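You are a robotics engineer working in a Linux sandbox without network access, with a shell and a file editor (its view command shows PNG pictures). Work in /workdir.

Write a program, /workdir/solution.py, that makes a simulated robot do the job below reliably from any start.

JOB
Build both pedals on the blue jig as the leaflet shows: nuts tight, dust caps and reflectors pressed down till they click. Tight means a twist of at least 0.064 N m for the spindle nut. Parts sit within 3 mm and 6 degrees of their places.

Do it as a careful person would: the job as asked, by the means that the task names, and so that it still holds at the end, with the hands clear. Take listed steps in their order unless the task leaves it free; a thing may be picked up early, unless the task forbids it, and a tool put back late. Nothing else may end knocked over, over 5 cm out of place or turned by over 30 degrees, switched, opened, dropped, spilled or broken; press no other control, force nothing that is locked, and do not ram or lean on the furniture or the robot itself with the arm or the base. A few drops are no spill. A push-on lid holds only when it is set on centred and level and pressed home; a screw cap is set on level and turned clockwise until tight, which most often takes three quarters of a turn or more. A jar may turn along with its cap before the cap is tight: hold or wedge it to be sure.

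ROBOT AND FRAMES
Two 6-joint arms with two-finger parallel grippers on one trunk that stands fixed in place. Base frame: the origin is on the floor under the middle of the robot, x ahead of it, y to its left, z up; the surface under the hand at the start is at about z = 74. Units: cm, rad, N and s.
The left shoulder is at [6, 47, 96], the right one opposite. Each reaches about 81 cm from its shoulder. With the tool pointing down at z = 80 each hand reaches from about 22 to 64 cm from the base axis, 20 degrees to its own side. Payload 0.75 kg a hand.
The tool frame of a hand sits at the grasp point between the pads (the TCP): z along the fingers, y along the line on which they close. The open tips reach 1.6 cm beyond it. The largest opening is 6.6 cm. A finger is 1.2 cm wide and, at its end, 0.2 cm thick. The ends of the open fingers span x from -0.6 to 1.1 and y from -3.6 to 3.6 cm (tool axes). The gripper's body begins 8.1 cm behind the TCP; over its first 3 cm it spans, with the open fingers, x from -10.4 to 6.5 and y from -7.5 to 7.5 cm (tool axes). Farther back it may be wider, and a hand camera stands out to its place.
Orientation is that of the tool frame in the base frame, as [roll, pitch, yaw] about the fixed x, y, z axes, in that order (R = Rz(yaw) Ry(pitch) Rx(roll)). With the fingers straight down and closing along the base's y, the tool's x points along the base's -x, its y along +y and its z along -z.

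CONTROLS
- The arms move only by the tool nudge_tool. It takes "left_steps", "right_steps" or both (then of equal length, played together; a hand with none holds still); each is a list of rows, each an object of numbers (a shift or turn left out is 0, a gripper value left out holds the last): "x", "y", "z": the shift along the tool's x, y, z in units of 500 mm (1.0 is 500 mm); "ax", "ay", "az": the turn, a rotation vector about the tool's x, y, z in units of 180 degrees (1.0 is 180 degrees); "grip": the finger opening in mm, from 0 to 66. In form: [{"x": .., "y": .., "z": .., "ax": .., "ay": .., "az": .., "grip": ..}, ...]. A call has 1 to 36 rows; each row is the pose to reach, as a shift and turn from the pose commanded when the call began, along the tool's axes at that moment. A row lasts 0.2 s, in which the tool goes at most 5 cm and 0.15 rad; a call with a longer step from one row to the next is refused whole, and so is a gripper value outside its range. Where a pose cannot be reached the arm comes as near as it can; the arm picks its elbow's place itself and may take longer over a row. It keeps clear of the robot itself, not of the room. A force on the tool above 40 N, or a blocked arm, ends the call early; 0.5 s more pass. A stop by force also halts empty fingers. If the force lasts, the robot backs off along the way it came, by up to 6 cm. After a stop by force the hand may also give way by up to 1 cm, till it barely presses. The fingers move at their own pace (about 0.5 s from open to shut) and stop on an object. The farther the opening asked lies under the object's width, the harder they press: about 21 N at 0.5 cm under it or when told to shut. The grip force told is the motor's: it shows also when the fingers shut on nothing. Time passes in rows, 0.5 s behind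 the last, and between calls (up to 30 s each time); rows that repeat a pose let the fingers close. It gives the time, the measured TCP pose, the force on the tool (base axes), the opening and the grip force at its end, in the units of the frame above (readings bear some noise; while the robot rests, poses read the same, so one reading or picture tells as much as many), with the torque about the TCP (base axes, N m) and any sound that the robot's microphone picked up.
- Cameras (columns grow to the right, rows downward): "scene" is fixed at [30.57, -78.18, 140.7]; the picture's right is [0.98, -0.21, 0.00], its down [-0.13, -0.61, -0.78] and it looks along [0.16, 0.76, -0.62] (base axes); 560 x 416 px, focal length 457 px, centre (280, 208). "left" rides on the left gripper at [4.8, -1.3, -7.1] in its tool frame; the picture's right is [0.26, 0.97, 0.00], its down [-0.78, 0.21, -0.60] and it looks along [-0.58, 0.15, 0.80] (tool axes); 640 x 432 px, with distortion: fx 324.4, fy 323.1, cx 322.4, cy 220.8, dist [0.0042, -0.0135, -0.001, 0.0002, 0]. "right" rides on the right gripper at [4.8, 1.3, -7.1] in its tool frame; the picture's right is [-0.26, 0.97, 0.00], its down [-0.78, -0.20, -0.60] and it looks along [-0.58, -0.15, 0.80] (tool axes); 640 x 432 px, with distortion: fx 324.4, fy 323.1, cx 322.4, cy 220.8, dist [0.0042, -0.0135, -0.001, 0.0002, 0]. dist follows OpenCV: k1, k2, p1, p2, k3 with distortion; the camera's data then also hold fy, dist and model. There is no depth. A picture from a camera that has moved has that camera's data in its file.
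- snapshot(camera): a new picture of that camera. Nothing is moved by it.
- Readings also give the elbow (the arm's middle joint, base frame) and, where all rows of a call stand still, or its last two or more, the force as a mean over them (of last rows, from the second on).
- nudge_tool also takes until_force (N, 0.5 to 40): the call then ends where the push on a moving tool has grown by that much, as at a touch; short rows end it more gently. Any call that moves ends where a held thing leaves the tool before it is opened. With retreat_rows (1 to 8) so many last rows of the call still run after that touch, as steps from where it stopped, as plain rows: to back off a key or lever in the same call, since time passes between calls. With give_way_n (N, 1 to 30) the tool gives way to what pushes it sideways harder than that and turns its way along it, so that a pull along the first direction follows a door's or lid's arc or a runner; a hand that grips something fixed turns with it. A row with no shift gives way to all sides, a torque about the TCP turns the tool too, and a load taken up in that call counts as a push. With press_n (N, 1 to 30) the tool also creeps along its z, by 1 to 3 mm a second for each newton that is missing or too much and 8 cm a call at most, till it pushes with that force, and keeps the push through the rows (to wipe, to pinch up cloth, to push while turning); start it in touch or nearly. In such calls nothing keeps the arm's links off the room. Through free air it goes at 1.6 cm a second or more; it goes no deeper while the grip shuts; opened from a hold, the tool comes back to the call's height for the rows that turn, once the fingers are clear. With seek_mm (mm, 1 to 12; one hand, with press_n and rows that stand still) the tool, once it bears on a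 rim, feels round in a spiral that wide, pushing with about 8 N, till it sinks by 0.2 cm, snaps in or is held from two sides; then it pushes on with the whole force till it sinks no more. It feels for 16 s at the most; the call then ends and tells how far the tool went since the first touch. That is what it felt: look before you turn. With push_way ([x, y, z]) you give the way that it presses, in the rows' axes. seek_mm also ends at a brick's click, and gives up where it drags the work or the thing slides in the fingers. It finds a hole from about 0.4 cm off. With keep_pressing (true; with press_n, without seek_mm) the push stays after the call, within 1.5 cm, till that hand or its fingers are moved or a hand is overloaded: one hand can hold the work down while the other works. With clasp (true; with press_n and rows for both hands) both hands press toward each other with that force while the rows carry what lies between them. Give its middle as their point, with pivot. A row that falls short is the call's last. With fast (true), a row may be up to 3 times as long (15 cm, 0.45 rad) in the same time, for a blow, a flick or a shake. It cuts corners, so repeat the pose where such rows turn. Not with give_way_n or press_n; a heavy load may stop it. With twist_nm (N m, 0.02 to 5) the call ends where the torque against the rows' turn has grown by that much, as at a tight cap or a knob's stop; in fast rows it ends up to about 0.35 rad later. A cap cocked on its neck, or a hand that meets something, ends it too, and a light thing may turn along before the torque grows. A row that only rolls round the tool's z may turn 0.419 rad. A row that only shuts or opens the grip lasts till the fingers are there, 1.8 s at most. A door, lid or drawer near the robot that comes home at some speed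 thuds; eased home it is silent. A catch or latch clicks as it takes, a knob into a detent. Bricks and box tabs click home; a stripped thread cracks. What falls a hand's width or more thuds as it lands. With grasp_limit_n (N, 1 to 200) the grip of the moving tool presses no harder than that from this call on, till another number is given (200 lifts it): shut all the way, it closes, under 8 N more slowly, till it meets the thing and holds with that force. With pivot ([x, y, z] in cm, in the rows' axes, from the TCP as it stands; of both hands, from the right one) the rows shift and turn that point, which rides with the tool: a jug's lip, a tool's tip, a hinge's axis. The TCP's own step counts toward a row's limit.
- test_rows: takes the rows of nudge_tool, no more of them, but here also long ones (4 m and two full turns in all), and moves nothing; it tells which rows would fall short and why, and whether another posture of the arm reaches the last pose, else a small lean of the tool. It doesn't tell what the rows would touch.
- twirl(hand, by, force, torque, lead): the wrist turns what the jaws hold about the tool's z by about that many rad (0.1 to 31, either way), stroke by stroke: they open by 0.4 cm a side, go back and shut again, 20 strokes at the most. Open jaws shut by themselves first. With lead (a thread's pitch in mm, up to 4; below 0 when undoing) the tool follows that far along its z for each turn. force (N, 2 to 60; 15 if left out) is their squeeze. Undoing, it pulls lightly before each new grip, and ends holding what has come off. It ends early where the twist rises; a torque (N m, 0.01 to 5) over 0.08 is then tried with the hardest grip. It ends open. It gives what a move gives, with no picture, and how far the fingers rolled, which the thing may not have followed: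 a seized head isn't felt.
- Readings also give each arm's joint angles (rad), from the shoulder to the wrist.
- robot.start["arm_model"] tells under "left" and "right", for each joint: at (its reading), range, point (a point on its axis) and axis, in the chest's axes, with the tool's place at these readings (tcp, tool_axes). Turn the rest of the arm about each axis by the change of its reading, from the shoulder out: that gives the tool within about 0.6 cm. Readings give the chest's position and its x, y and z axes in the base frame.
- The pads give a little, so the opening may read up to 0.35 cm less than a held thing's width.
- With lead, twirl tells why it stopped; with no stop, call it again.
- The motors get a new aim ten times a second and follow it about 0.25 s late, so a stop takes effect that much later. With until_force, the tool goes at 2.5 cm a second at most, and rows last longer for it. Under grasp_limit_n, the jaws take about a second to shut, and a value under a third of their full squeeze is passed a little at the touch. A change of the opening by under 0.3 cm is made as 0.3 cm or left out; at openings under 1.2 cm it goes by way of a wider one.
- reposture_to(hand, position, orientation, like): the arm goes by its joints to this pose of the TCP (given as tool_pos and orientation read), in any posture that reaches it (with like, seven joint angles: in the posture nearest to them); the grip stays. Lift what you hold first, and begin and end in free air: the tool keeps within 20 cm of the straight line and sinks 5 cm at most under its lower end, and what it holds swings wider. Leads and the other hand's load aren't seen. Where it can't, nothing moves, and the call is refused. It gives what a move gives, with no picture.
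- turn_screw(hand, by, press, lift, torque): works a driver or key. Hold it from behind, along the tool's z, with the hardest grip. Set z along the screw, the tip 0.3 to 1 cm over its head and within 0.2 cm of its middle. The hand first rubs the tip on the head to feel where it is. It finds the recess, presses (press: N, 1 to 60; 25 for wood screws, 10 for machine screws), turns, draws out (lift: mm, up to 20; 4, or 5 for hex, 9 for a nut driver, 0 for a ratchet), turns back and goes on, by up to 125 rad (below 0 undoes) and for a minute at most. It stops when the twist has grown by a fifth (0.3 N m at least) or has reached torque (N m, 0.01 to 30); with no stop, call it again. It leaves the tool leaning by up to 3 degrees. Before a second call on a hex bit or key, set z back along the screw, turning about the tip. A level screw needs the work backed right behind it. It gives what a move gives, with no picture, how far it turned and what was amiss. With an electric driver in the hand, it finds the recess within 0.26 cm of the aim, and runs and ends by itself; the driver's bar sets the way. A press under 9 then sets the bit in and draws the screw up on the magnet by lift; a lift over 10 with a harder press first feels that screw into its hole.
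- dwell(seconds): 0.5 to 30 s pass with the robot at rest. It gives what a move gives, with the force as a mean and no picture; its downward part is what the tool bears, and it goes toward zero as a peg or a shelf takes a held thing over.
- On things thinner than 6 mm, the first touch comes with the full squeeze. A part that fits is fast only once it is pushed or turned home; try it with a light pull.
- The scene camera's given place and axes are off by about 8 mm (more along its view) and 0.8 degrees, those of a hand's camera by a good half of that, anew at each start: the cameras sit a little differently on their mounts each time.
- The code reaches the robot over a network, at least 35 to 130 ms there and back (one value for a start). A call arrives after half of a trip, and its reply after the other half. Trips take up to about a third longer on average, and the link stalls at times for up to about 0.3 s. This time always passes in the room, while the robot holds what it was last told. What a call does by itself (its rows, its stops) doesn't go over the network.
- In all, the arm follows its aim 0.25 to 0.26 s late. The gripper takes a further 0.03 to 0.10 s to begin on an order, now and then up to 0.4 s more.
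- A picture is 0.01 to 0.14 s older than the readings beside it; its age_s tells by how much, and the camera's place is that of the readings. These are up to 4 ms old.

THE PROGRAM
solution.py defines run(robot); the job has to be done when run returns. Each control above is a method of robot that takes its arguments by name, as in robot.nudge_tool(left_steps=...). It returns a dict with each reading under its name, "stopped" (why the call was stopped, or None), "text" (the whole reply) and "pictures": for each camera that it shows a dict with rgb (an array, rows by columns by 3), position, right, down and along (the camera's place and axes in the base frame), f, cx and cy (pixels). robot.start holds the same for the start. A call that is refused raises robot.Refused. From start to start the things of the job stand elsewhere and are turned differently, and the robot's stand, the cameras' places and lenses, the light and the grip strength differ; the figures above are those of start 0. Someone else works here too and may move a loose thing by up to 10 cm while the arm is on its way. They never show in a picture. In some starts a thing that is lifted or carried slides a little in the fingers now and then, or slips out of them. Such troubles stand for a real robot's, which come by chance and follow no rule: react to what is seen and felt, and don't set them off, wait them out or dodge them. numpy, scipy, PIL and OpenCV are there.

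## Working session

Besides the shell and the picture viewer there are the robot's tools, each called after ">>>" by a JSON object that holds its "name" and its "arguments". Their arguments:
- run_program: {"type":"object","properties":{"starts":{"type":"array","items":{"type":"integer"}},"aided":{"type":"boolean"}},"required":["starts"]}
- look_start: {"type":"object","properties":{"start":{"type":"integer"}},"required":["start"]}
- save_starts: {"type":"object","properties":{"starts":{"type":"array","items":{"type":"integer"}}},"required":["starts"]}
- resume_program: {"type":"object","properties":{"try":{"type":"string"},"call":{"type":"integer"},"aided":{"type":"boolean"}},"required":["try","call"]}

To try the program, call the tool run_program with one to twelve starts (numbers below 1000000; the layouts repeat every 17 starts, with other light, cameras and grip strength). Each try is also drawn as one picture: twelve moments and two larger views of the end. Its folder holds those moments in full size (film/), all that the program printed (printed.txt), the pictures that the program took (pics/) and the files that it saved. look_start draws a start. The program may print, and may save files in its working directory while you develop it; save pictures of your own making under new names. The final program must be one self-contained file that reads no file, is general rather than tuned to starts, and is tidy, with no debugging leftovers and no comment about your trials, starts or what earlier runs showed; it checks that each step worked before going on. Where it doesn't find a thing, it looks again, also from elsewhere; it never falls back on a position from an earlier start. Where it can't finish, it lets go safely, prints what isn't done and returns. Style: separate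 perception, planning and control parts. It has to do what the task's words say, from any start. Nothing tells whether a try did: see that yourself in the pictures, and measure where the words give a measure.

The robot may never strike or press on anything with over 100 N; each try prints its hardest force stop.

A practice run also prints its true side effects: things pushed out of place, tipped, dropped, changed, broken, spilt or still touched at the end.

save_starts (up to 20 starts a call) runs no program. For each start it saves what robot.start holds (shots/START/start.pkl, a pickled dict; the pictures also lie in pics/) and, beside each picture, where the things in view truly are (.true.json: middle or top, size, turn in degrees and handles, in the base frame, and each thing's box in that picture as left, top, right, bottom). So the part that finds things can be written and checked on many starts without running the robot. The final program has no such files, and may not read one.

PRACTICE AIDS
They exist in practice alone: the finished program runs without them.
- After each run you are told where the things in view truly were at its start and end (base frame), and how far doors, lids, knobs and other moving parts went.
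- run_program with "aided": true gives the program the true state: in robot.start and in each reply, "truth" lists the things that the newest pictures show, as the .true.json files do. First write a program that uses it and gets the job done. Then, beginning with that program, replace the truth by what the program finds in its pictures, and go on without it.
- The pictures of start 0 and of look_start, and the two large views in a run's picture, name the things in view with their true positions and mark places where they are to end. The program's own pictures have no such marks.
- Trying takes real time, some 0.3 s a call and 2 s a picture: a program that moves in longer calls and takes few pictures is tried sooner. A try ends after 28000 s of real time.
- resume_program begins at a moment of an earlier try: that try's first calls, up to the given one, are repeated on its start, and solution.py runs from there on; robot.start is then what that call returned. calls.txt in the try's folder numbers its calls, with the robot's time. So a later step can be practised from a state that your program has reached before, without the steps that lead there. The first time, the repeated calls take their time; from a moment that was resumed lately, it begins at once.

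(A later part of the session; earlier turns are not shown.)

>>> {"name": "run_program", "arguments": {"starts": [190,191,192,193,194,195,196,197,198,199,200,201]}}

```text
start 190: the program ran to its end; ended at 2156 s after 1419 calls; force stops 0; side effects: none; picture: runs/056_start190/film.png
truly, at the start (base frame, cm): pedal spindle middle [67.4, 22.5, 81.7], turned -70.0 degrees; dust seal middle [53.1, 17.3, 76.4], turned -70.0 degrees; inner bearing middle [51.1, 22.8, 76.5], turned -70.0 degrees; pedal body middle [63.3, 0.9, 78.4], turned -170.0 degrees; outer bearing middle [49.1, 28.3, 76.5], turned -70.0 degrees; spindle washer middle [47.2, 33.7, 76.4], turned -70.0 degrees; pedal spindle middle [58.8, -20.4, 81.7], turned -87.0 degrees; dust seal middle [43.6, -21.1, 76.4], turned -87.0 degrees; inner bearing middle [43.9, -26.9, 76.5], turned -87.0 degrees; pedal body middle [45.6, -48.9, 78.4], turned 145.0 degrees; outer bearing middle [44.2, -32.7, 76.5], turned -87.0 degrees; spindle washer middle [44.5, -38.5, 76.4], turned -87.0 degrees; spindle nut middle [59.8, 19.8, 76.6], turned -70.0 degrees; dust cap middle [38.8, 36.1, 75.0], turned 31.0 degrees; pedal reflector middle [55.9, 30.9, 78.5], turned -70.0 degrees; pedal reflector middle [53.9, 36.3, 78.5], turned -70.0 degrees
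truly, at the end (base frame, cm): pedal body middle [54.0, 2.8, 82.2], turned 88.0 degrees; pedal body middle [54.1, -10.8, 82.2], turned 90.0 degrees; dust cap middle [54.0, 2.8, 87.3], turned -90.0 degrees; pedal reflector middle [53.8, -1.5, 83.3], turned -92.0 degrees; pedal reflector middle [54.2, 7.1, 83.4], turned -92.0 degrees; dust cap middle [54.1, -10.8, 87.3], turned 21.0 degrees; pedal reflector middle [54.1, -15.1, 83.4], turned -90.0 degrees; pedal reflector middle [54.1, -6.5, 83.4], turned -90.0 degrees; pedal parts board middle [52.0, -29.4, 76.2], turned -88.0 degrees
Both pedals are built.

start 191: the program ran to its end; ended at 2216 s after 1520 calls; force stops 0; side effects: none; picture: runs/056_start191/film.png
truly, at the start (base frame, cm): pedal spindle middle [57.6, 22.6, 81.7], turned -105.0 degrees; dust seal middle [43.0, 26.5, 76.4], turned -105.0 degrees; inner bearing middle [44.5, 32.1, 76.5], turned -105.0 degrees; pedal body middle [67.6, 4.1, 78.4], turned 121.0 degrees; outer bearing middle [45.9, 37.7, 76.5], turned -105.0 degrees; spindle washer middle [47.4, 43.3, 76.4], turned -105.0 degrees; pedal spindle middle [64.0, -19.2, 81.7], turned -101.0 degrees; dust seal middle [49.0, -16.4, 76.4], turned -101.0 degrees; inner bearing middle [48.0, -22.1, 76.5], turned -101.0 degrees; pedal body middle [64.2, -34.1, 79.8], turned 47.0 degrees; outer bearing middle [46.9, -27.8, 76.5], turned -101.0 degrees; spindle washer middle [45.8, -33.5, 76.4], turned -101.0 degrees; spindle nut middle [49.9, 24.7, 76.6], turned -105.0 degrees; dust cap middle [38.5, 13.1, 75.0], turned 104.0 degrees; pedal reflector middle [53.0, 36.1, 78.5], turned -105.0 degrees; pedal reflector middle [54.5, 41.7, 78.5], turned -105.0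 degrees
truly, at the end (base frame, cm): pedal body middle [54.0, 7.7, 82.2], turned -92.0 degrees; pedal body middle [54.0, -5.8, 82.2], turned -88.0 degrees; dust cap middle [54.0, 7.7, 87.3], turned -20.0 degrees; pedal reflector middle [54.1, 12.0, 83.3], turned -92.0 degrees; pedal reflector middle [53.9, 3.4, 83.4], turned -92.0 degrees; dust cap middle [54.0, -5.8, 87.3], turned -95.0 degrees; pedal reflector middle [54.2, -10.0, 83.3], turned -88.0 degrees; pedal reflector middle [53.9, -1.5, 83.4], turned -88.0 degrees; pedal parts board middle [52.8, 32.9, 76.2], turned -105.0 degrees
Both pedals are built.

start 192: the program ran to its end; ended at 2405 s after 1712 calls; force stops 0; side effects: none; picture: runs/056_start192/film.png
truly, at the start (base frame, cm): pedal spindle middle [65.3, 20.9, 81.7], turned -91.0 degrees; dust seal middle [50.1, 21.1, 76.4], turned -91.0 degrees; inner bearing middle [50.1, 26.9, 76.5], turned -91.0 degrees; pedal body middle [66.8, 38.7, 79.8], turned 150.0 degrees; outer bearing middle [50.2, 32.7, 76.5], turned -91.0 degrees; spindle washer middle [50.2, 38.5, 76.4], turned -91.0 degrees; pedal spindle middle [50.1, -15.8, 81.7], turned -96.0 degrees; dust seal middle [35.0, -14.2, 76.4], turned -96.0 degrees; inner bearing middle [34.4, -20.0, 76.5], turned -96.0 degrees; pedal body middle [38.5, -42.7, 75.1], turned -179.0 degrees; outer bearing middle [33.8, -25.7, 76.5], turned -96.0 degrees; spindle washer middle [33.2, -31.5, 76.4], turned -96.0 degrees; spindle nut middle [57.3, 21.0, 76.6], turned -91.0 degrees; dust cap middle [40.3, 27.4, 75.0], turned -63.0 degrees; pedal reflector middle [57.4, 32.8, 78.5], turned -91.0 degrees; pedal reflector middle [57.4, 38.6, 78.5], turned -91.0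 degrees
truly, at the end (base frame, cm): pedal body middle [54.1, 7.8, 82.2], turned 89.0 degrees; dust cap middle [54.1, 7.8, 87.3], turned -127.0 degrees; pedal reflector middle [54.0, 3.5, 83.3], turned -91.0 degrees; pedal reflector middle [54.2, 12.1, 83.3], turned -91.0 degrees; pedal parts board middle [42.0, -23.9, 76.2], turned -96.0 degrees
Both pedals are built.

start 193: the program ran to its end; ended at 2747 s after 1768 calls; force stops 1, the hardest at 42 N; side effects: none; picture: runs/056_start193/film.png
truly, at the start (base frame, cm): pedal spindle middle [50.3, 19.9, 81.7], turned -97.0 degrees; dust seal middle [35.2, 21.7, 76.4], turned -97.0 degrees; inner bearing middle [36.0, 27.5, 76.5], turned -97.0 degrees; pedal body middle [69.4, 21.3, 78.4], turned 95.0 degrees; outer bearing middle [36.7, 33.2, 76.5], turned -97.0 degrees; spindle washer middle [37.4, 39.0, 76.4], turned -97.0 degrees; pedal spindle middle [52.2, -17.3, 81.7], turned -72.0 degrees; dust seal middle [37.7, -21.9, 76.4], turned -72.0 degrees; inner bearing middle [39.5, -27.5, 76.5], turned -72.0 degrees; pedal body middle [56.8, -23.3, 79.8], turned 32.0 degrees; outer bearing middle [41.2, -33.0, 76.5], turned -72.0 degrees; spindle washer middle [43.0, -38.5, 76.4], turned -72.0 degrees; spindle nut middle [42.4, 20.8, 76.6], turned -97.0 degrees; dust cap middle [45.4, 3.5, 75.0], turned -179.0 degrees; pedal reflector middle [43.8, 32.5, 78.5], turned -97.0 degrees; pedal reflector middle [44.5, 38.3, 78.5], turned -97.0 degrees
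truly, at the end (base frame, cm): pedal body middle [54.1, 7.8, 82.2], turned 89.0 degrees; pedal body middle [54.0, -5.8, 82.2], turned -90.0 degrees; dust cap middle [54.1, 7.8, 87.3], turned 104.0 degrees; pedal reflector middle [54.0, 3.5, 83.3], turned 89.0 degrees; pedal reflector middle [54.2, 12.1, 83.4], turned -91.0 degrees; dust cap middle [54.0, -5.8, 87.3], turned -28.0 degrees; pedal reflector middle [54.0, -10.1, 83.3], turned -90.0 degrees; pedal reflector middle [54.1, -1.5, 83.3], turned -90.0 degrees; pedal parts board middle [44.1, 29.6, 76.2], turned -97.0 degrees; pedal parts board middle [48.1, -27.8, 76.2], turned -73.0 degrees
Both pedals are built.

start 194: the program ran to its end; ended at 2056 s after 1354 calls; force stops 0; side effects: none; picture: runs/056_start194/film.png
truly, at the start (base frame, cm): pedal spindle middle [63.8, 16.9, 81.7], turned -97.0 degrees; dust seal middle [48.7, 18.7, 76.4], turned -97.0 degrees; inner bearing middle [49.4, 24.5, 76.5], turned -97.0 degrees; pedal body middle [50.5, 46.3, 78.4], turned -74.0 degrees; outer bearing middle [50.1, 30.3, 76.5], turned -97.0 degrees; spindle washer middle [50.8, 36.0, 76.4], turned -97.0 degrees; pedal spindle middle [65.9, -14.3, 81.7], turned -91.0 degrees; dust seal middle [50.7, -14.1, 76.4], turned -91.0 degrees; inner bearing middle [50.6, -19.9, 76.5], turned -91.0 degrees; pedal body middle [55.3, -40.2, 78.4], turned 56.0 degrees; outer bearing middle [50.5, -25.7, 76.5], turned -91.0 degrees; spindle washer middle [50.5, -31.5, 76.4], turned -91.0 degrees; spindle nut middle [55.9, 17.9, 76.6], turned -97.0 degrees; dust cap middle [40.9, 16.4, 75.0], turned -35.0 degrees; pedal reflector middle [57.3, 29.6, 78.5], turned -97.0 degrees;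 pedal reflector middle [58.0, 35.4, 78.5], turned -97.0 degrees
truly, at the end (base frame, cm): pedal body middle [54.0, 7.7, 82.2], turned -89.0 degrees; pedal body middle [54.0, -5.7, 82.2], turned 92.0 degrees; dust cap middle [54.0, 7.7, 87.3], turned -115.0 degrees; pedal reflector middle [54.0, 12.0, 83.4], turned -89.0 degrees; pedal reflector middle [54.1, 3.4, 83.3], turned -89.0 degrees; dust cap middle [54.0, -5.7, 87.3], turned 151.0 degrees; pedal reflector middle [53.9, -1.5, 83.3], turned -88.0 degrees; pedal reflector middle [54.2, -10.0, 83.3], turned -88.0 degrees
Both pedals are built.

start 195: the program ran to its end; ended at 3351 s after 1409 calls; force stops 1, the hardest at 41 N; side effects: none; picture: runs/056_start195/film.png
truly, at the start (base frame, cm): pedal spindle middle [50.4, 10.6, 81.7], turned -89.0 degrees; dust seal middle [35.2, 10.5, 76.4], turned -89.0 degrees; inner bearing middle [35.2, 16.3, 76.5], turned -89.0 degrees; pedal body middle [46.0, 31.8, 79.8], turned 174.0 degrees; outer bearing middle [35.1, 22.1, 76.5], turned -89.0 degrees; spindle washer middle [35.1, 27.9, 76.4], turned -89.0 degrees; pedal spindle middle [55.4, -26.6, 81.7], turned -96.0 degrees; dust seal middle [40.3, -24.9, 76.4], turned -96.0 degrees; inner bearing middle [39.6, -30.7, 76.5], turned -96.0 degrees; pedal body middle [56.0, -53.3, 78.4], turned 166.0 degrees; outer bearing middle [39.0, -36.4, 76.5], turned -96.0 degrees; spindle washer middle [38.4, -42.2, 76.4], turned -96.0 degrees; spindle nut middle [42.4, 10.5, 76.6], turned -89.0 degrees; dust cap middle [45.4, -1.0, 75.0], turned -67.0 degrees; pedal reflector middle [42.3, 22.3, 78.5], turned -89.0 degrees; pedal reflector middle [42.3, 28.1, 78.5], turned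 -89.0 degrees
truly, at the end (base frame, cm): pedal spindle middle [54.0, -2.2, 81.5], turned -90.0 degrees; pedal body middle [54.0, -2.3, 82.2], turned 98.0 degrees; pedal body middle [54.0, -15.8, 82.2], turned -109.0 degrees; spindle nut middle [42.5, 10.5, 76.6], turned -89.0 degrees; dust cap middle [45.4, -1.0, 75.0], turned -67.0 degrees; pedal reflector middle [42.3, 22.3, 78.5], turned -89.0 degrees; pedal reflector middle [42.3, 28.1, 78.5], turned -89.0 degrees; dust cap middle [54.0, -15.8, 87.3], turned -21.0 degrees; pedal reflector middle [46.0, -37.4, 78.5], turned -96.0 degrees; pedal parts board middle [47.1, -34.5, 76.2], turned -96.0 degrees
Not done: the left pedal's washer, the left pedal's nut, the left pedal's cap, the left pe

start 196: the program ran to its end; ended at 2310 s after 1530 calls; force stops 0; side effects: none; picture: runs/056_start196/film.png
truly, at the start (base frame, cm): pedal spindle middle [62.6, 19.7, 81.7], turned -79.0 degrees; dust seal middle [47.7, 16.8, 76.4], turned -79.0 degrees; inner bearing middle [46.6, 22.5, 76.5], turned -79.0 degrees; pedal body middle [71.0, 23.5, 78.4], turned -94.0 degrees; outer bearing middle [45.5, 28.2, 76.5], turned -79.0 degrees; spindle washer middle [44.4, 33.9, 76.4], turned -79.0 degrees; pedal spindle middle [61.8, -21.0, 81.7], turned -95.0 degrees; dust seal middle [46.7, -19.8, 76.4], turned -95.0 degrees; inner bearing middle [46.2, -25.5, 76.5], turned -95.0 degrees; pedal body middle [63.4, -8.4, 78.4], turned -120.0 degrees; outer bearing middle [45.7, -31.3, 76.5], turned -95.0 degrees; spindle washer middle [45.2, -37.1, 76.4], turned -95.0 degrees; spindle nut middle [54.7, 18.1, 76.6], turned -79.0 degrees; dust cap middle [50.4, 11.3, 75.4], turned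 107.0 degrees; pedal reflector middle [52.5, 29.7, 78.5], turned -79.0 degrees; pedal reflector middle [51.4, 35.4, 78.5], turned -79.0 degrees
truly, at the end (base frame, cm): pedal body middle [54.0, 7.7, 82.2], turned -92.0 degrees; pedal body middle [54.0, -5.8, 82.2], turned 88.0 degrees; dust cap middle [54.0, 7.7, 87.3], turned 96.0 degrees; pedal reflector middle [54.1, 12.0, 83.4], turned -92.0 degrees; pedal reflector middle [53.9, 3.4, 83.3], turned -92.0 degrees; dust cap middle [54.0, -5.8, 87.3], turned -26.0 degrees; pedal reflector middle [54.2, -1.5, 83.3], turned -92.0 degrees; pedal reflector middle [53.9, -10.0, 83.3], turned -92.0 degrees; pedal parts board middle [53.8, -29.1, 76.2], turned -95.0 degrees
Both pedals are built.

start 197: the program ran to its end; ended at 2200 s after 1503 calls; force stops 0; side effects: none; picture: runs/056_start197/film.png
truly, at the start (base frame, cm): pedal spindle middle [54.5, 17.4, 81.7], turned -88.0 degrees; dust seal middle [39.3, 16.9, 76.4], turned -88.0 degrees; inner bearing middle [39.1, 22.7, 76.5], turned -88.0 degrees; pedal body middle [49.5, 12.4, 76.8], turned -176.0 degrees; outer bearing middle [38.9, 28.5, 76.5], turned -88.0 degrees; spindle washer middle [38.7, 34.3, 76.4], turned -88.0 degrees; pedal spindle middle [62.7, -25.7, 81.7], turned -77.0 degrees; dust seal middle [47.9, -29.0, 76.4], turned -77.0 degrees; inner bearing middle [49.1, -34.7, 76.5], turned -77.0 degrees; pedal body middle [67.6, -41.7, 79.8], turned -131.0 degrees; outer bearing middle [50.4, -40.3, 76.5], turned -77.0 degrees; spindle washer middle [51.6, -46.0, 76.4], turned -77.0 degrees; spindle nut middle [46.5, 17.1, 76.6], turned -88.0 degrees; dust cap middle [69.6, 30.8, 75.0], turned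 -156.0 degrees; pedal reflector middle [46.0, 28.9, 78.5], turned -88.0 degrees; pedal reflector middle [45.8, 34.7, 78.5], turned -88.0 degrees
truly, at the end (base frame, cm): pedal body middle [54.1, 2.8, 82.2], turned 92.0 degrees; pedal spindle middle [54.0, -10.8, 81.5], turned -90.0 degrees; pedal body middle [54.0, -10.8, 82.2], turned -89.0 degrees; dust cap middle [54.1, 2.8, 87.3], turned -107.0 degrees; pedal reflector middle [54.2, -1.5, 83.4], turned -88.0 degrees; pedal reflector middle [53.9, 7.1, 83.3], turned -88.0 degrees; pedal reflector middle [53.9, -6.5, 83.4], turned -89.0 degrees; pedal parts board middle [47.0, 25.9, 76.2], turned -88.0 degrees; pedal parts board middle [57.4, -35.8, 76.2], turned -78.0 degrees
Both pedals are built.

start 198: the program ran to its end; ended at 2169 s after 1407 calls; force stops 0; side effects: none; picture: runs/056_start198/film.png
truly, at the start (base frame, cm): pedal spindle middle [67.7, 23.3, 81.7], turned -86.0 degrees; dust seal middle [52.5, 22.2, 76.4], turned -86.0 degrees; inner bearing middle [52.1, 28.0, 76.5], turned -86.0 degrees; pedal body middle [40.2, 18.9, 78.4], turned 113.0 degrees; outer bearing middle [51.6, 33.7, 76.5], turned -86.0 degrees; spindle washer middle [51.2, 39.5, 76.4], turned -86.0 degrees; pedal spindle middle [60.4, -14.6, 81.7], turned -95.0 degrees; dust seal middle [45.3, -13.3, 76.4], turned -95.0 degrees; inner bearing middle [44.8, -19.1, 76.5], turned -95.0 degrees; pedal body middle [37.9, -25.2, 78.4], turned 59.0 degrees; outer bearing middle [44.3, -24.9, 76.5], turned -95.0 degrees; spindle washer middle [43.8, -30.6, 76.4], turned -95.0 degrees; spindle nut middle [59.7, 22.7, 76.6], turned -86.0 degrees; dust cap middle [57.2, 48.7, 75.0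], turned 86.0 degrees; pedal reflector middle [58.8, 34.5, 78.5], turned -86.0 degrees; pedal reflector middle [58.3, 40.3, 78.5], turned -86.0 degrees
truly, at the end (base frame, cm): pedal body middle [54.0, 12.7, 82.2], turned 90.0 degrees; pedal body middle [54.1, -0.8, 82.2], turned -91.0 degrees; dust cap middle [54.0, 12.7, 87.3], turned -102.0 degrees; pedal reflector middle [54.0, 17.0, 83.3], turned -90.0 degrees; pedal reflector middle [54.0, 8.4, 83.4], turned -90.0 degrees; dust cap middle [54.1, -0.8, 87.3], turned 12.0 degrees; pedal reflector middle [54.2, 3.5, 83.3], turned -91.0 degrees; pedal reflector middle [54.0, -5.1, 83.3], turned -91.0 degrees
Both pedals are built.

start 199: the program ran to its end; ended at 2451 s after 1605 calls; force stops 0; side effects: none; picture: runs/056_start199/film.png
truly, at the start (base frame, cm): pedal spindle middle [66.4, 22.1, 81.7], turned -94.0 degrees; dust seal middle [51.3, 23.1, 76.4], turned -94.0 degrees; inner bearing middle [51.6, 28.9, 76.5], turned -94.0 degrees; pedal body middle [66.9, 9.4, 78.4], turned 60.0 degrees; outer bearing middle [52.0, 34.7, 76.5], turned -94.0 degrees; spindle washer middle [52.4, 40.5, 76.4], turned -94.0 degrees; pedal spindle middle [60.9, -20.7, 81.7], turned -103.0 degrees; dust seal middle [46.0, -17.4, 76.4], turned -103.0 degrees; inner bearing middle [44.8, -23.1, 76.5], turned -103.0 degrees; pedal body middle [43.5, -41.8, 78.4], turned 11.0 degrees; outer bearing middle [43.5, -28.7, 76.5], turned -103.0 degrees; spindle washer middle [42.2, -34.4, 76.4], turned -103.0 degrees; spindle nut middle [58.4, 22.6, 76.6], turned -94.0 degrees; dust cap middle [48.5, 13.1, 75.0], turned 47.0 degrees; pedal reflector middle [59.2, 34.4, 78.5], turned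 -94.0 degrees; pedal reflector middle [59.6, 40.2, 78.5], turned -94.0 degrees
truly, at the end (base frame, cm): pedal body middle [54.0, 7.7, 82.2], turned 88.0 degrees; pedal body middle [54.0, -5.7, 82.2], turned 90.0 degrees; dust cap middle [54.1, 7.7, 87.3], turned 147.0 degrees; pedal reflector middle [53.9, 3.5, 83.4], turned -92.0 degrees; pedal reflector middle [54.2, 12.0, 83.4], turned -92.0 degrees; dust cap middle [54.0, -5.7, 87.3], turned -97.0 degrees; pedal reflector middle [54.1, -10.0, 83.3], turned -90.0 degrees; pedal parts board middle [51.7, -27.5, 76.2], turned -103.0 degrees
Both pedals are built.

start 200: the program ran to its end; ended at 2195 s after 1432 calls; force stops 0; side effects: none; picture: runs/056_start200/film.png
truly, at the start (base frame, cm): pedal spindle middle [65.7, 22.0, 81.7], turned -91.0 degrees; dust seal middle [50.5, 22.2, 76.4], turned -91.0 degrees; inner bearing middle [50.6, 28.0, 76.5], turned -91.0 degrees; pedal body middle [63.4, 10.0, 78.4], turned 125.0 degrees; outer bearing middle [50.6, 33.8, 76.5], turned -91.0 degrees; spindle washer middle [50.7, 39.6, 76.4], turned -91.0 degrees; pedal spindle middle [64.9, -19.4, 81.7], turned -88.0 degrees; dust seal middle [49.7, -19.9, 76.4], turned -88.0 degrees; inner bearing middle [49.9, -25.7, 76.5], turned -88.0 degrees; pedal body middle [69.0, -3.7, 78.4], turned 126.0 degrees; outer bearing middle [50.0, -31.5, 76.5], turned -88.0 degrees; spindle nut middle [57.7, 22.1, 76.6], turned -91.0 degrees; dust cap middle [45.0, 7.7, 75.0], turned 85.0 degrees; pedal reflector middle [57.8, 33.9, 78.5], turned -91.0 degrees; pedal reflector middle [57.9, 39.7, 78.5], turned -91.0 degrees; spindle nut middle [56.9, -19.6, 76.6], turned -88.0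 degrees
truly, at the end (base frame, cm): pedal body middle [54.0, 7.8, 82.2], turned 93.0 degrees; pedal body middle [54.0, -5.8, 82.2], turned -88.0 degrees; dust cap middle [54.0, 7.8, 87.3], turned 26.0 degrees; pedal reflector middle [54.2, 3.5, 83.3], turned -87.0 degrees; pedal reflector middle [53.8, 12.0, 83.3], turned -87.0 degrees; dust cap middle [54.0, -5.8, 87.3], turned -80.0 degrees; pedal reflector middle [54.1, -10.1, 83.3], turned -88.0 degrees; pedal reflector middle [53.9, -1.5, 83.3], turned -88.0 degrees
Both pedals are built.

start 201: the program ran to its end; ended at 2206 s after 1453 calls; force stops 0; side effects: none; picture: runs/056_start201/film.png
truly, at the start (base frame, cm): pedal spindle middle [63.8, 10.3, 81.7], turned -100.0 degrees; dust seal middle [48.8, 12.8, 76.4], turned -100.0 degrees; inner bearing middle [49.8, 18.5, 76.5], turned -100.0 degrees; pedal body middle [37.6, 21.6, 78.4], turned -54.0 degrees; outer bearing middle [50.8, 24.2, 76.5], turned -100.0 degrees; spindle washer middle [51.7, 29.9, 76.4], turned -100.0 degrees; pedal spindle middle [52.9, -21.2, 81.7], turned -91.0 degrees; dust seal middle [37.7, -20.8, 76.4], turned -91.0 degrees; inner bearing middle [37.6, -26.6, 76.5], turned -91.0 degrees; pedal body middle [60.6, -6.0, 78.4], turned -142.0 degrees; outer bearing middle [37.4, -32.4, 76.5], turned -91.0 degrees; spindle washer middle [37.3, -38.2, 76.4], turned -91.0 degrees; spindle nut middle [55.9, 11.6, 76.6], turned -100.0 degrees; dust cap middle [38.9, 4.3, 75.0], turned -10.0 degrees; pedal reflector middle [57.9, 23.2, 78.5], turned -100.0 degrees; pedal reflector middle [58.9, 28.9, 78.5], turned -100.0 degrees
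truly, at the end (base frame, cm): pedal body middle [54.1, 2.8, 82.2], turned -89.0 degrees; pedal body middle [54.0, -10.7, 82.2], turned -90.0 degrees; dust cap middle [54.1, 2.8, 87.3], turned 81.0 degrees; pedal reflector middle [54.0, 7.1, 83.3], turned -89.0 degrees; pedal reflector middle [54.2, -1.5, 83.4], turned -89.0 degrees; dust cap middle [54.0, -10.7, 87.3], turned 57.0 degrees; pedal reflector middle [54.0, -6.4, 83.4], turned -90.0 degrees; pedal reflector middle [54.0, -15.0, 83.4], turned -90.0 degrees; pedal parts board middle [45.6, -29.7, 76.2], turned -92.0 degrees
Both pedals are built.
```

```bash
cd /workdir; for k in 190 191 192 193 194 195 196 197 198 199 200 201; do echo "== $k"; grep -E "MISHAP|STOP|FIND|HOOK" runs/056_start$k/log.txt | cut -c1-150 | head -n 30; done
```

```text
== 190
== 191
== 192
== 193
#624 MISHAP the washer is off centre
#677 MISHAP the washer is off centre
#728 MISHAP the washer is off centre
#779 MISHAP the washer is off centre
#832 MISHAP the washer is off centre
#889 MISHAP the washer is off centre
#1401 STOP stopped in row 9 (left hand): the force on the tool passed its limit at 42 N (the readings are from after the stop); the commanded pose is 
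== 194
== 195
#491 MISHAP the washer is not in its place
#496 FIND washer lost [53.5 -2.1 86.7] tilt 0 yaw -110
#505 MISHAP neither hand gets there
#508 MISHAP neither hand gets there
#511 MISHAP neither hand gets there
#531 MISHAP neither hand gets there
#531 MISHAP neither hand gets there
#534 MISHAP neither hand gets there
#536 MISHAP neither hand gets there
#536 MISHAP neither hand gets there
#538 MISHAP neither hand gets there
#541 MISHAP neither hand gets there
#544 MISHAP neither hand gets there
#547 MISHAP neither hand gets there
#547 MISHAP neither hand gets there
#547 MISHAP neither hand gets there
#550 MISHAP neither hand gets there
#550 MISHAP neither hand gets there
#550 MISHAP neither hand gets there
#552 MISHAP neither hand gets there
#552 MISHAP neither hand gets there
#552 MISHAP neither hand gets there
#566 FIND washer lost [ 60.  -18.   74.7] tilt 89 yaw 93
#574 MISHAP neither hand gets there
#576 MISHAP neither hand gets there
#578 MISHAP neither hand gets there
#578 MISHAP neither hand gets there
#580 MISHAP neither hand gets there
#580 MISHAP neither hand gets there
#580 MISHAP neither hand gets there
== 196
#909 STOP stopped in row 2 (left hand): the held thing left the tool; the commanded pose is now the measured one
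== 197
#292 FIND body lost [49.7 12.5 76.8] tilt 71 yaw -177
#1365 MISHAP neither hand gets there
== 198
== 199
#338 STOP stopped in row 7 (left hand): the held thing left the tool; the commanded pose is now the measured one
#339 MISHAP the body has left the fingers
#339 FIND body lost [65.4  9.8 94.4] tilt 3 yaw -110
#346 MISHAP neither hand gets there
#349 MISHAP neither hand gets there
#351 MISHAP neither hand gets there
== 200
== 201
```

View /workdir/runs/056_start195/film.png

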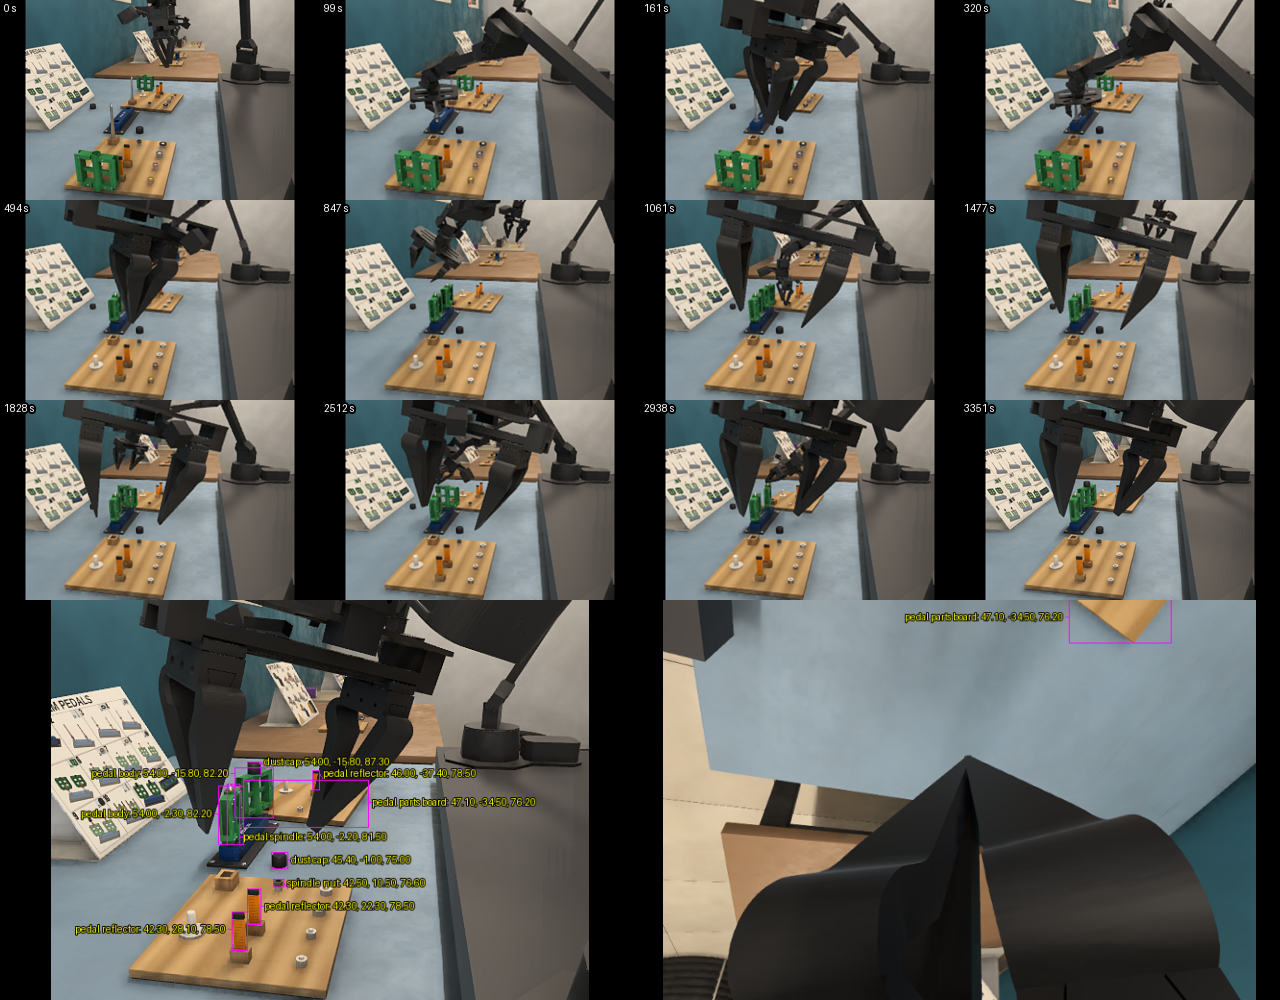

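```bash
cd /workdir; awk -F'[# ]' '$2>=465 && $2<=570' runs/056_start195/log.txt | grep -v "neither hand" | cut -c1-190 | head -n 120
```

```text
#466   settled [ 1.02 -0.61  0.68] F [ 1.6 -1.8 -2.6]
#467   grip 0 gap 1.47 N 29.3 Fz -0.1 tz -0.01
#469   track washer 0.88/71 (array([0.05, 0.02, 1.39]), array([113.85,  96.43,  41.01]))
#469   look left tray 0.92/292
#469 plan 1.0 left final pt [0.  0.  0.1] skew 0 way 0 az 80 lean -40 at [34.6 27.1 80. ] -> az -30 lean -40 at [52.7 -1.6 88.5]
#469 INSERT left
#471   track washer 0.87/66 (array([0.06, 0.02, 1.39]), array([114.17,  96.86,  40.29]))
#471   track body 0.74/123 body built [53.5 -2.1 82.2] tilt 0 yaw -86
#471   look left jig 0.87/662 tray 0.90/101
#473   track washer 0.86/64 (array([0.05, 0.01, 1.39]), array([114.65,  97.16,  39.61]))
#473   look left jig 0.86/768 tray 0.89/102
#475   track washer 0.84/67 (array([0.06, 0.01, 1.39]), array([114.86,  97.22,  39.3 ]))
#475   track body 0.68/120 body built [53.5 -2.1 82.2] tilt 0 yaw -87
#475   look left jig 0.90/661 tray 0.89/104
#475  feel [-2.84 -0.19] h 13.05 up -0.00 F [-4.3  5.  -0.3]
#477  sunk to 12.64 F [-0.5 -0.4  4.3]
#478   track washer 0.86/64 (array([0.07, 0.01, 1.39]), array([115.01,  97.22,  39.21]))
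#478   track body 0.77/155 body built [53.7 -2.2 82.2] tilt 1 yaw -85
#478   look left jig 0.92/582 tray 0.88/103
#478  feel [-1.63 -0.5 ] h 12.55 up 0.03 F [-0.5 -0.4  4.3]
#480  sunk to 12.62 F [ 0.1 -0.4  5.1]
#481   track washer 0.86/67 (array([0.06, 0.01, 1.39]), array([115.47,  97.22,  38.89]))
#481   track body 0.81/135 body built [53.6 -2.2 82.2] tilt 1 yaw -86
#481   look left jig 0.90/608 tray 0.90/102
#481  feel [ 0.87 -2.47] h 12.53 up 0.02 F [ 0.1 -0.4  5.1]
#484  sunk to 11.99 F [-4.8  6.3  0.2]
#485   track washer 0.79/43 (array([0.06, 0.01, 1.39]), array([115.45,  97.08,  39.08]))
#485   track body 0.80/161 body built [53.5 -2.1 82.2] tilt 0 yaw -86
#485   look left jig 0.91/501 tray 0.78/93
#485  feel [-0.04  0.65] h 11.95 up -0.00 F [-4.8  6.3  0.2]
#487   grip 2.6 gap 2.56 N 0.1 Fz 1.2 tz 0.05
#489   track body 0.82/339 body built [53.5 -2.1 82.2] tilt 0 yaw -86
#489   look left jig 0.84/826 tray 0.90/27 tray 0.91/107
#489 confirms False washer ['tray 0.91/107'] presence 0.62
#491   track body 0.81/307 body built [53.5 -2.1 82.2] tilt 0 yaw -86
#491   look left jig 0.75/951 tray 0.93/38 tray 0.92/119
#491 confirms False washer ['tray 0.92/119'] presence 0.68
#491 MISHAP the washer is not in its place
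#491 PRINT Mishap: the washer is not in its place.
#491 == BUILD the left pedal's washer t=694 cpu=199
#493   track body 0.77/541 body built [53.5 -2.2 82.2] tilt 0 yaw -86
#493   look left jig 0.75/833 tray 0.94/51 tray 0.77/10
#496   track body 0.76/572 body built [53.5 -2.1 82.2] tilt 0 yaw -86
#496   look right jig 0.60/399 tray 0.95/140
#496 confirms False washer ['washe 0.17/8'] presence 0.26
#496 confirms False washer ['tray 0.95/140'] presence 0.50
#496 FIND washer lost [53.5 -2.1 86.7] tilt 0 yaw -110
#499   look left jig 0.80/1057 tray 0.95/67 tray 0.87/177
#502   look right jig 0.79/800 tray 0.96/64
#505   look right jig 0.85/733 tray 0.93/324
#505 leads [array([57.7, -0.7, 74.4]), array([54.7,  2.6, 74.9])]
#508   look left jig 0.70/1250 tray 0.95/69 tray 0.70/18
#511   look right jig 0.87/1291 tray 0.96/88
#514   look left jig 0.78/1378 tray 0.54/95 tray 0.82/85
#514 spot False washer lost [57.7 -0.7 74.4] tilt 134 yaw 41 [(508, 'washe 0.37/37'), (511, 'tray 0.96/88'), (514, 'washe 0.31/30')]
#516   look left jig 0.70/1135 tray 0.98/181 tray 0.90/41
#519   look right jig 0.74/1157 tray 0.97/89
#522   look left jig 0.80/880 tray 0.71/83
#522 spot False washer lost [54.7  2.6 74.9] tilt 118 yaw -49 [(516, 'washe 0.39/31'), (519, 'washe 0.08/6'), (522, 'washe 0.49/20')]
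#525   look left jig 0.82/1008 tray 0.86/127 tray 0.90/64
#528   look right jig 0.86/1187 tray 0.92/270 tray 0.70/10
#531   look left jig 0.78/1116 tray 0.91/132 tray 0.92/120
#531 leads [array([ 57. , -21.3,  75.9]), array([57.7, -1.1, 74.7]), array([ 57.5, -12.5,  74.4])]
#534   look right jig 0.84/1007 tray 0.91/263
#536   look right jig 0.75/788 tray 0.93/169
#538   look right jig 0.85/526 tray 0.93/144
#538 spot False washer lost [ 57.  -21.3  75.9] tilt 143 yaw 153 [(534, 'washe 0.19/25'), (536, 'washe 0.42/43'), (538, 'washe 0.21/39')]
#541   look left jig 0.64/1143 tray 0.95/139
#544   look right jig 0.67/1081 tray 0.96/80
#547   look left jig 0.75/1084 tray 0.96/81 tray 0.93/78
#547 spot False washer lost [57.7 -1.1 74.7] tilt 48 yaw 165 [(541, 'washe 0.16/7'), (544, 'washe 0.18/19'), (547, 'washe 0.27/31')]
#550   look right jig 0.83/1336 tray 0.97/169
#552   look right jig 0.71/1097 tray 0.85/29
#554   look right jig 0.76/927 tray 0.77/15
#554 spot True washer free [ 57.2 -15.2  74.7] tilt 89 yaw 93 [(550, 'tray 0.97/169'), (552, 'washe 0.36/23'), (554, 'washe 0.68/31')]
#554 DRAG right washer free [ 57.2 -15.2  74.7] tilt 89 yaw 93 az 100 lean 34 at [ 57.4 -16.   77. ] by [ 2.83 -2.83  0.  ]
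#555   grip 0 gap 0.0 N 22.8 Fz -0.8 tz -0.03
#557   look right jig 0.77/468 tray 0.85/42
#559   look right jig 0.78/317 tray 0.79/25
#561   settled [0.3  0.07 0.58] F [-4.8 -2.2  1.6]
#566 dragged F [ 9.1  1.9 -2.5]
#566 FIND washer lost [ 60.  -18.   74.7] tilt 89 yaw 93
#568   look right jig 0.49/751 tray 0.91/138
```

```bash
cd /workdir; cat dev/vs.py; OMP_NUM_THREADS=1 python dev/vs.py 056_start195 2 1 r485 r489 r491 r493 r496 r499
```

```text
"""vs.py RUN cols scale [S/][r]N[:x,y,w,h] ...   (S/ switches to another start; 'r' = no overlay; N snaps to the nearest earlier picture)"""
import sys, cv2, numpy as np, glob, os
if os.path.exists('/workdir/tmp/a.png'): os.remove('/workdir/tmp/a.png')
run = sorted(glob.glob(f'/workdir/runs/{sys.argv[1]}' + ('' if 'start' in sys.argv[1] else '*')))[-1]; cols, sc = int(sys.argv[2]), float(sys.argv[3]); ims = []; crop = None
for a in sys.argv[4:]:
    if '/' in a: s, a = a.split('/'); run = run.split('_start')[0] + '_start' + s
    n, *c = a.split(':'); crop = list(map(int, c[0].split(','))) if c and c[0] else None if c else crop
    k = max(int(os.path.basename(f)[:-4]) for f in glob.glob(run + '/v/*.npy') if int(os.path.basename(f)[:-4]) <= int(n.lstrip('r')))
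    im = cv2.imread(f"{run}/v/{k}.jpg"); im = ((im / 255.) ** .72 * 255).astype(np.uint8); x, y, w, h = crop or (0, 0, 640, 432)
    im = cv2.resize(im[y:y + h, x:x + w], None, fx=sc, fy=sc, interpolation=cv2.INTER_CUBIC if sc > 1 else cv2.INTER_AREA)
    if n[0] != 'r':
        for p in np.load(f'{run}/v/{k}.npy'): cv2.circle(im, tuple((((p - [x, y] + .5) * sc - .5) * 16).clip(-9e4, 9e4).astype(int).tolist()), 10 if sc > 1 else 6, (0, 255, 255), -1, cv2.LINE_AA, 4)
    cv2.putText(im, str(k), (3, 13), 0, .45, (0, 0, 255), 1, 16); ims.append(im)
h, w = max(i.shape[0] for i in ims), max(i.shape[1] for i in ims)
W = np.zeros((h * ((len(ims) + cols - 1) // cols), w * cols, 3), np.uint8)
for j, im in enumerate(ims): W[j // cols * h:j // cols * h + im.shape[0], j % cols * w:j % cols * w + im.shape[1]] = im
cv2.imwrite('/workdir/tmp/a.png', W)
```

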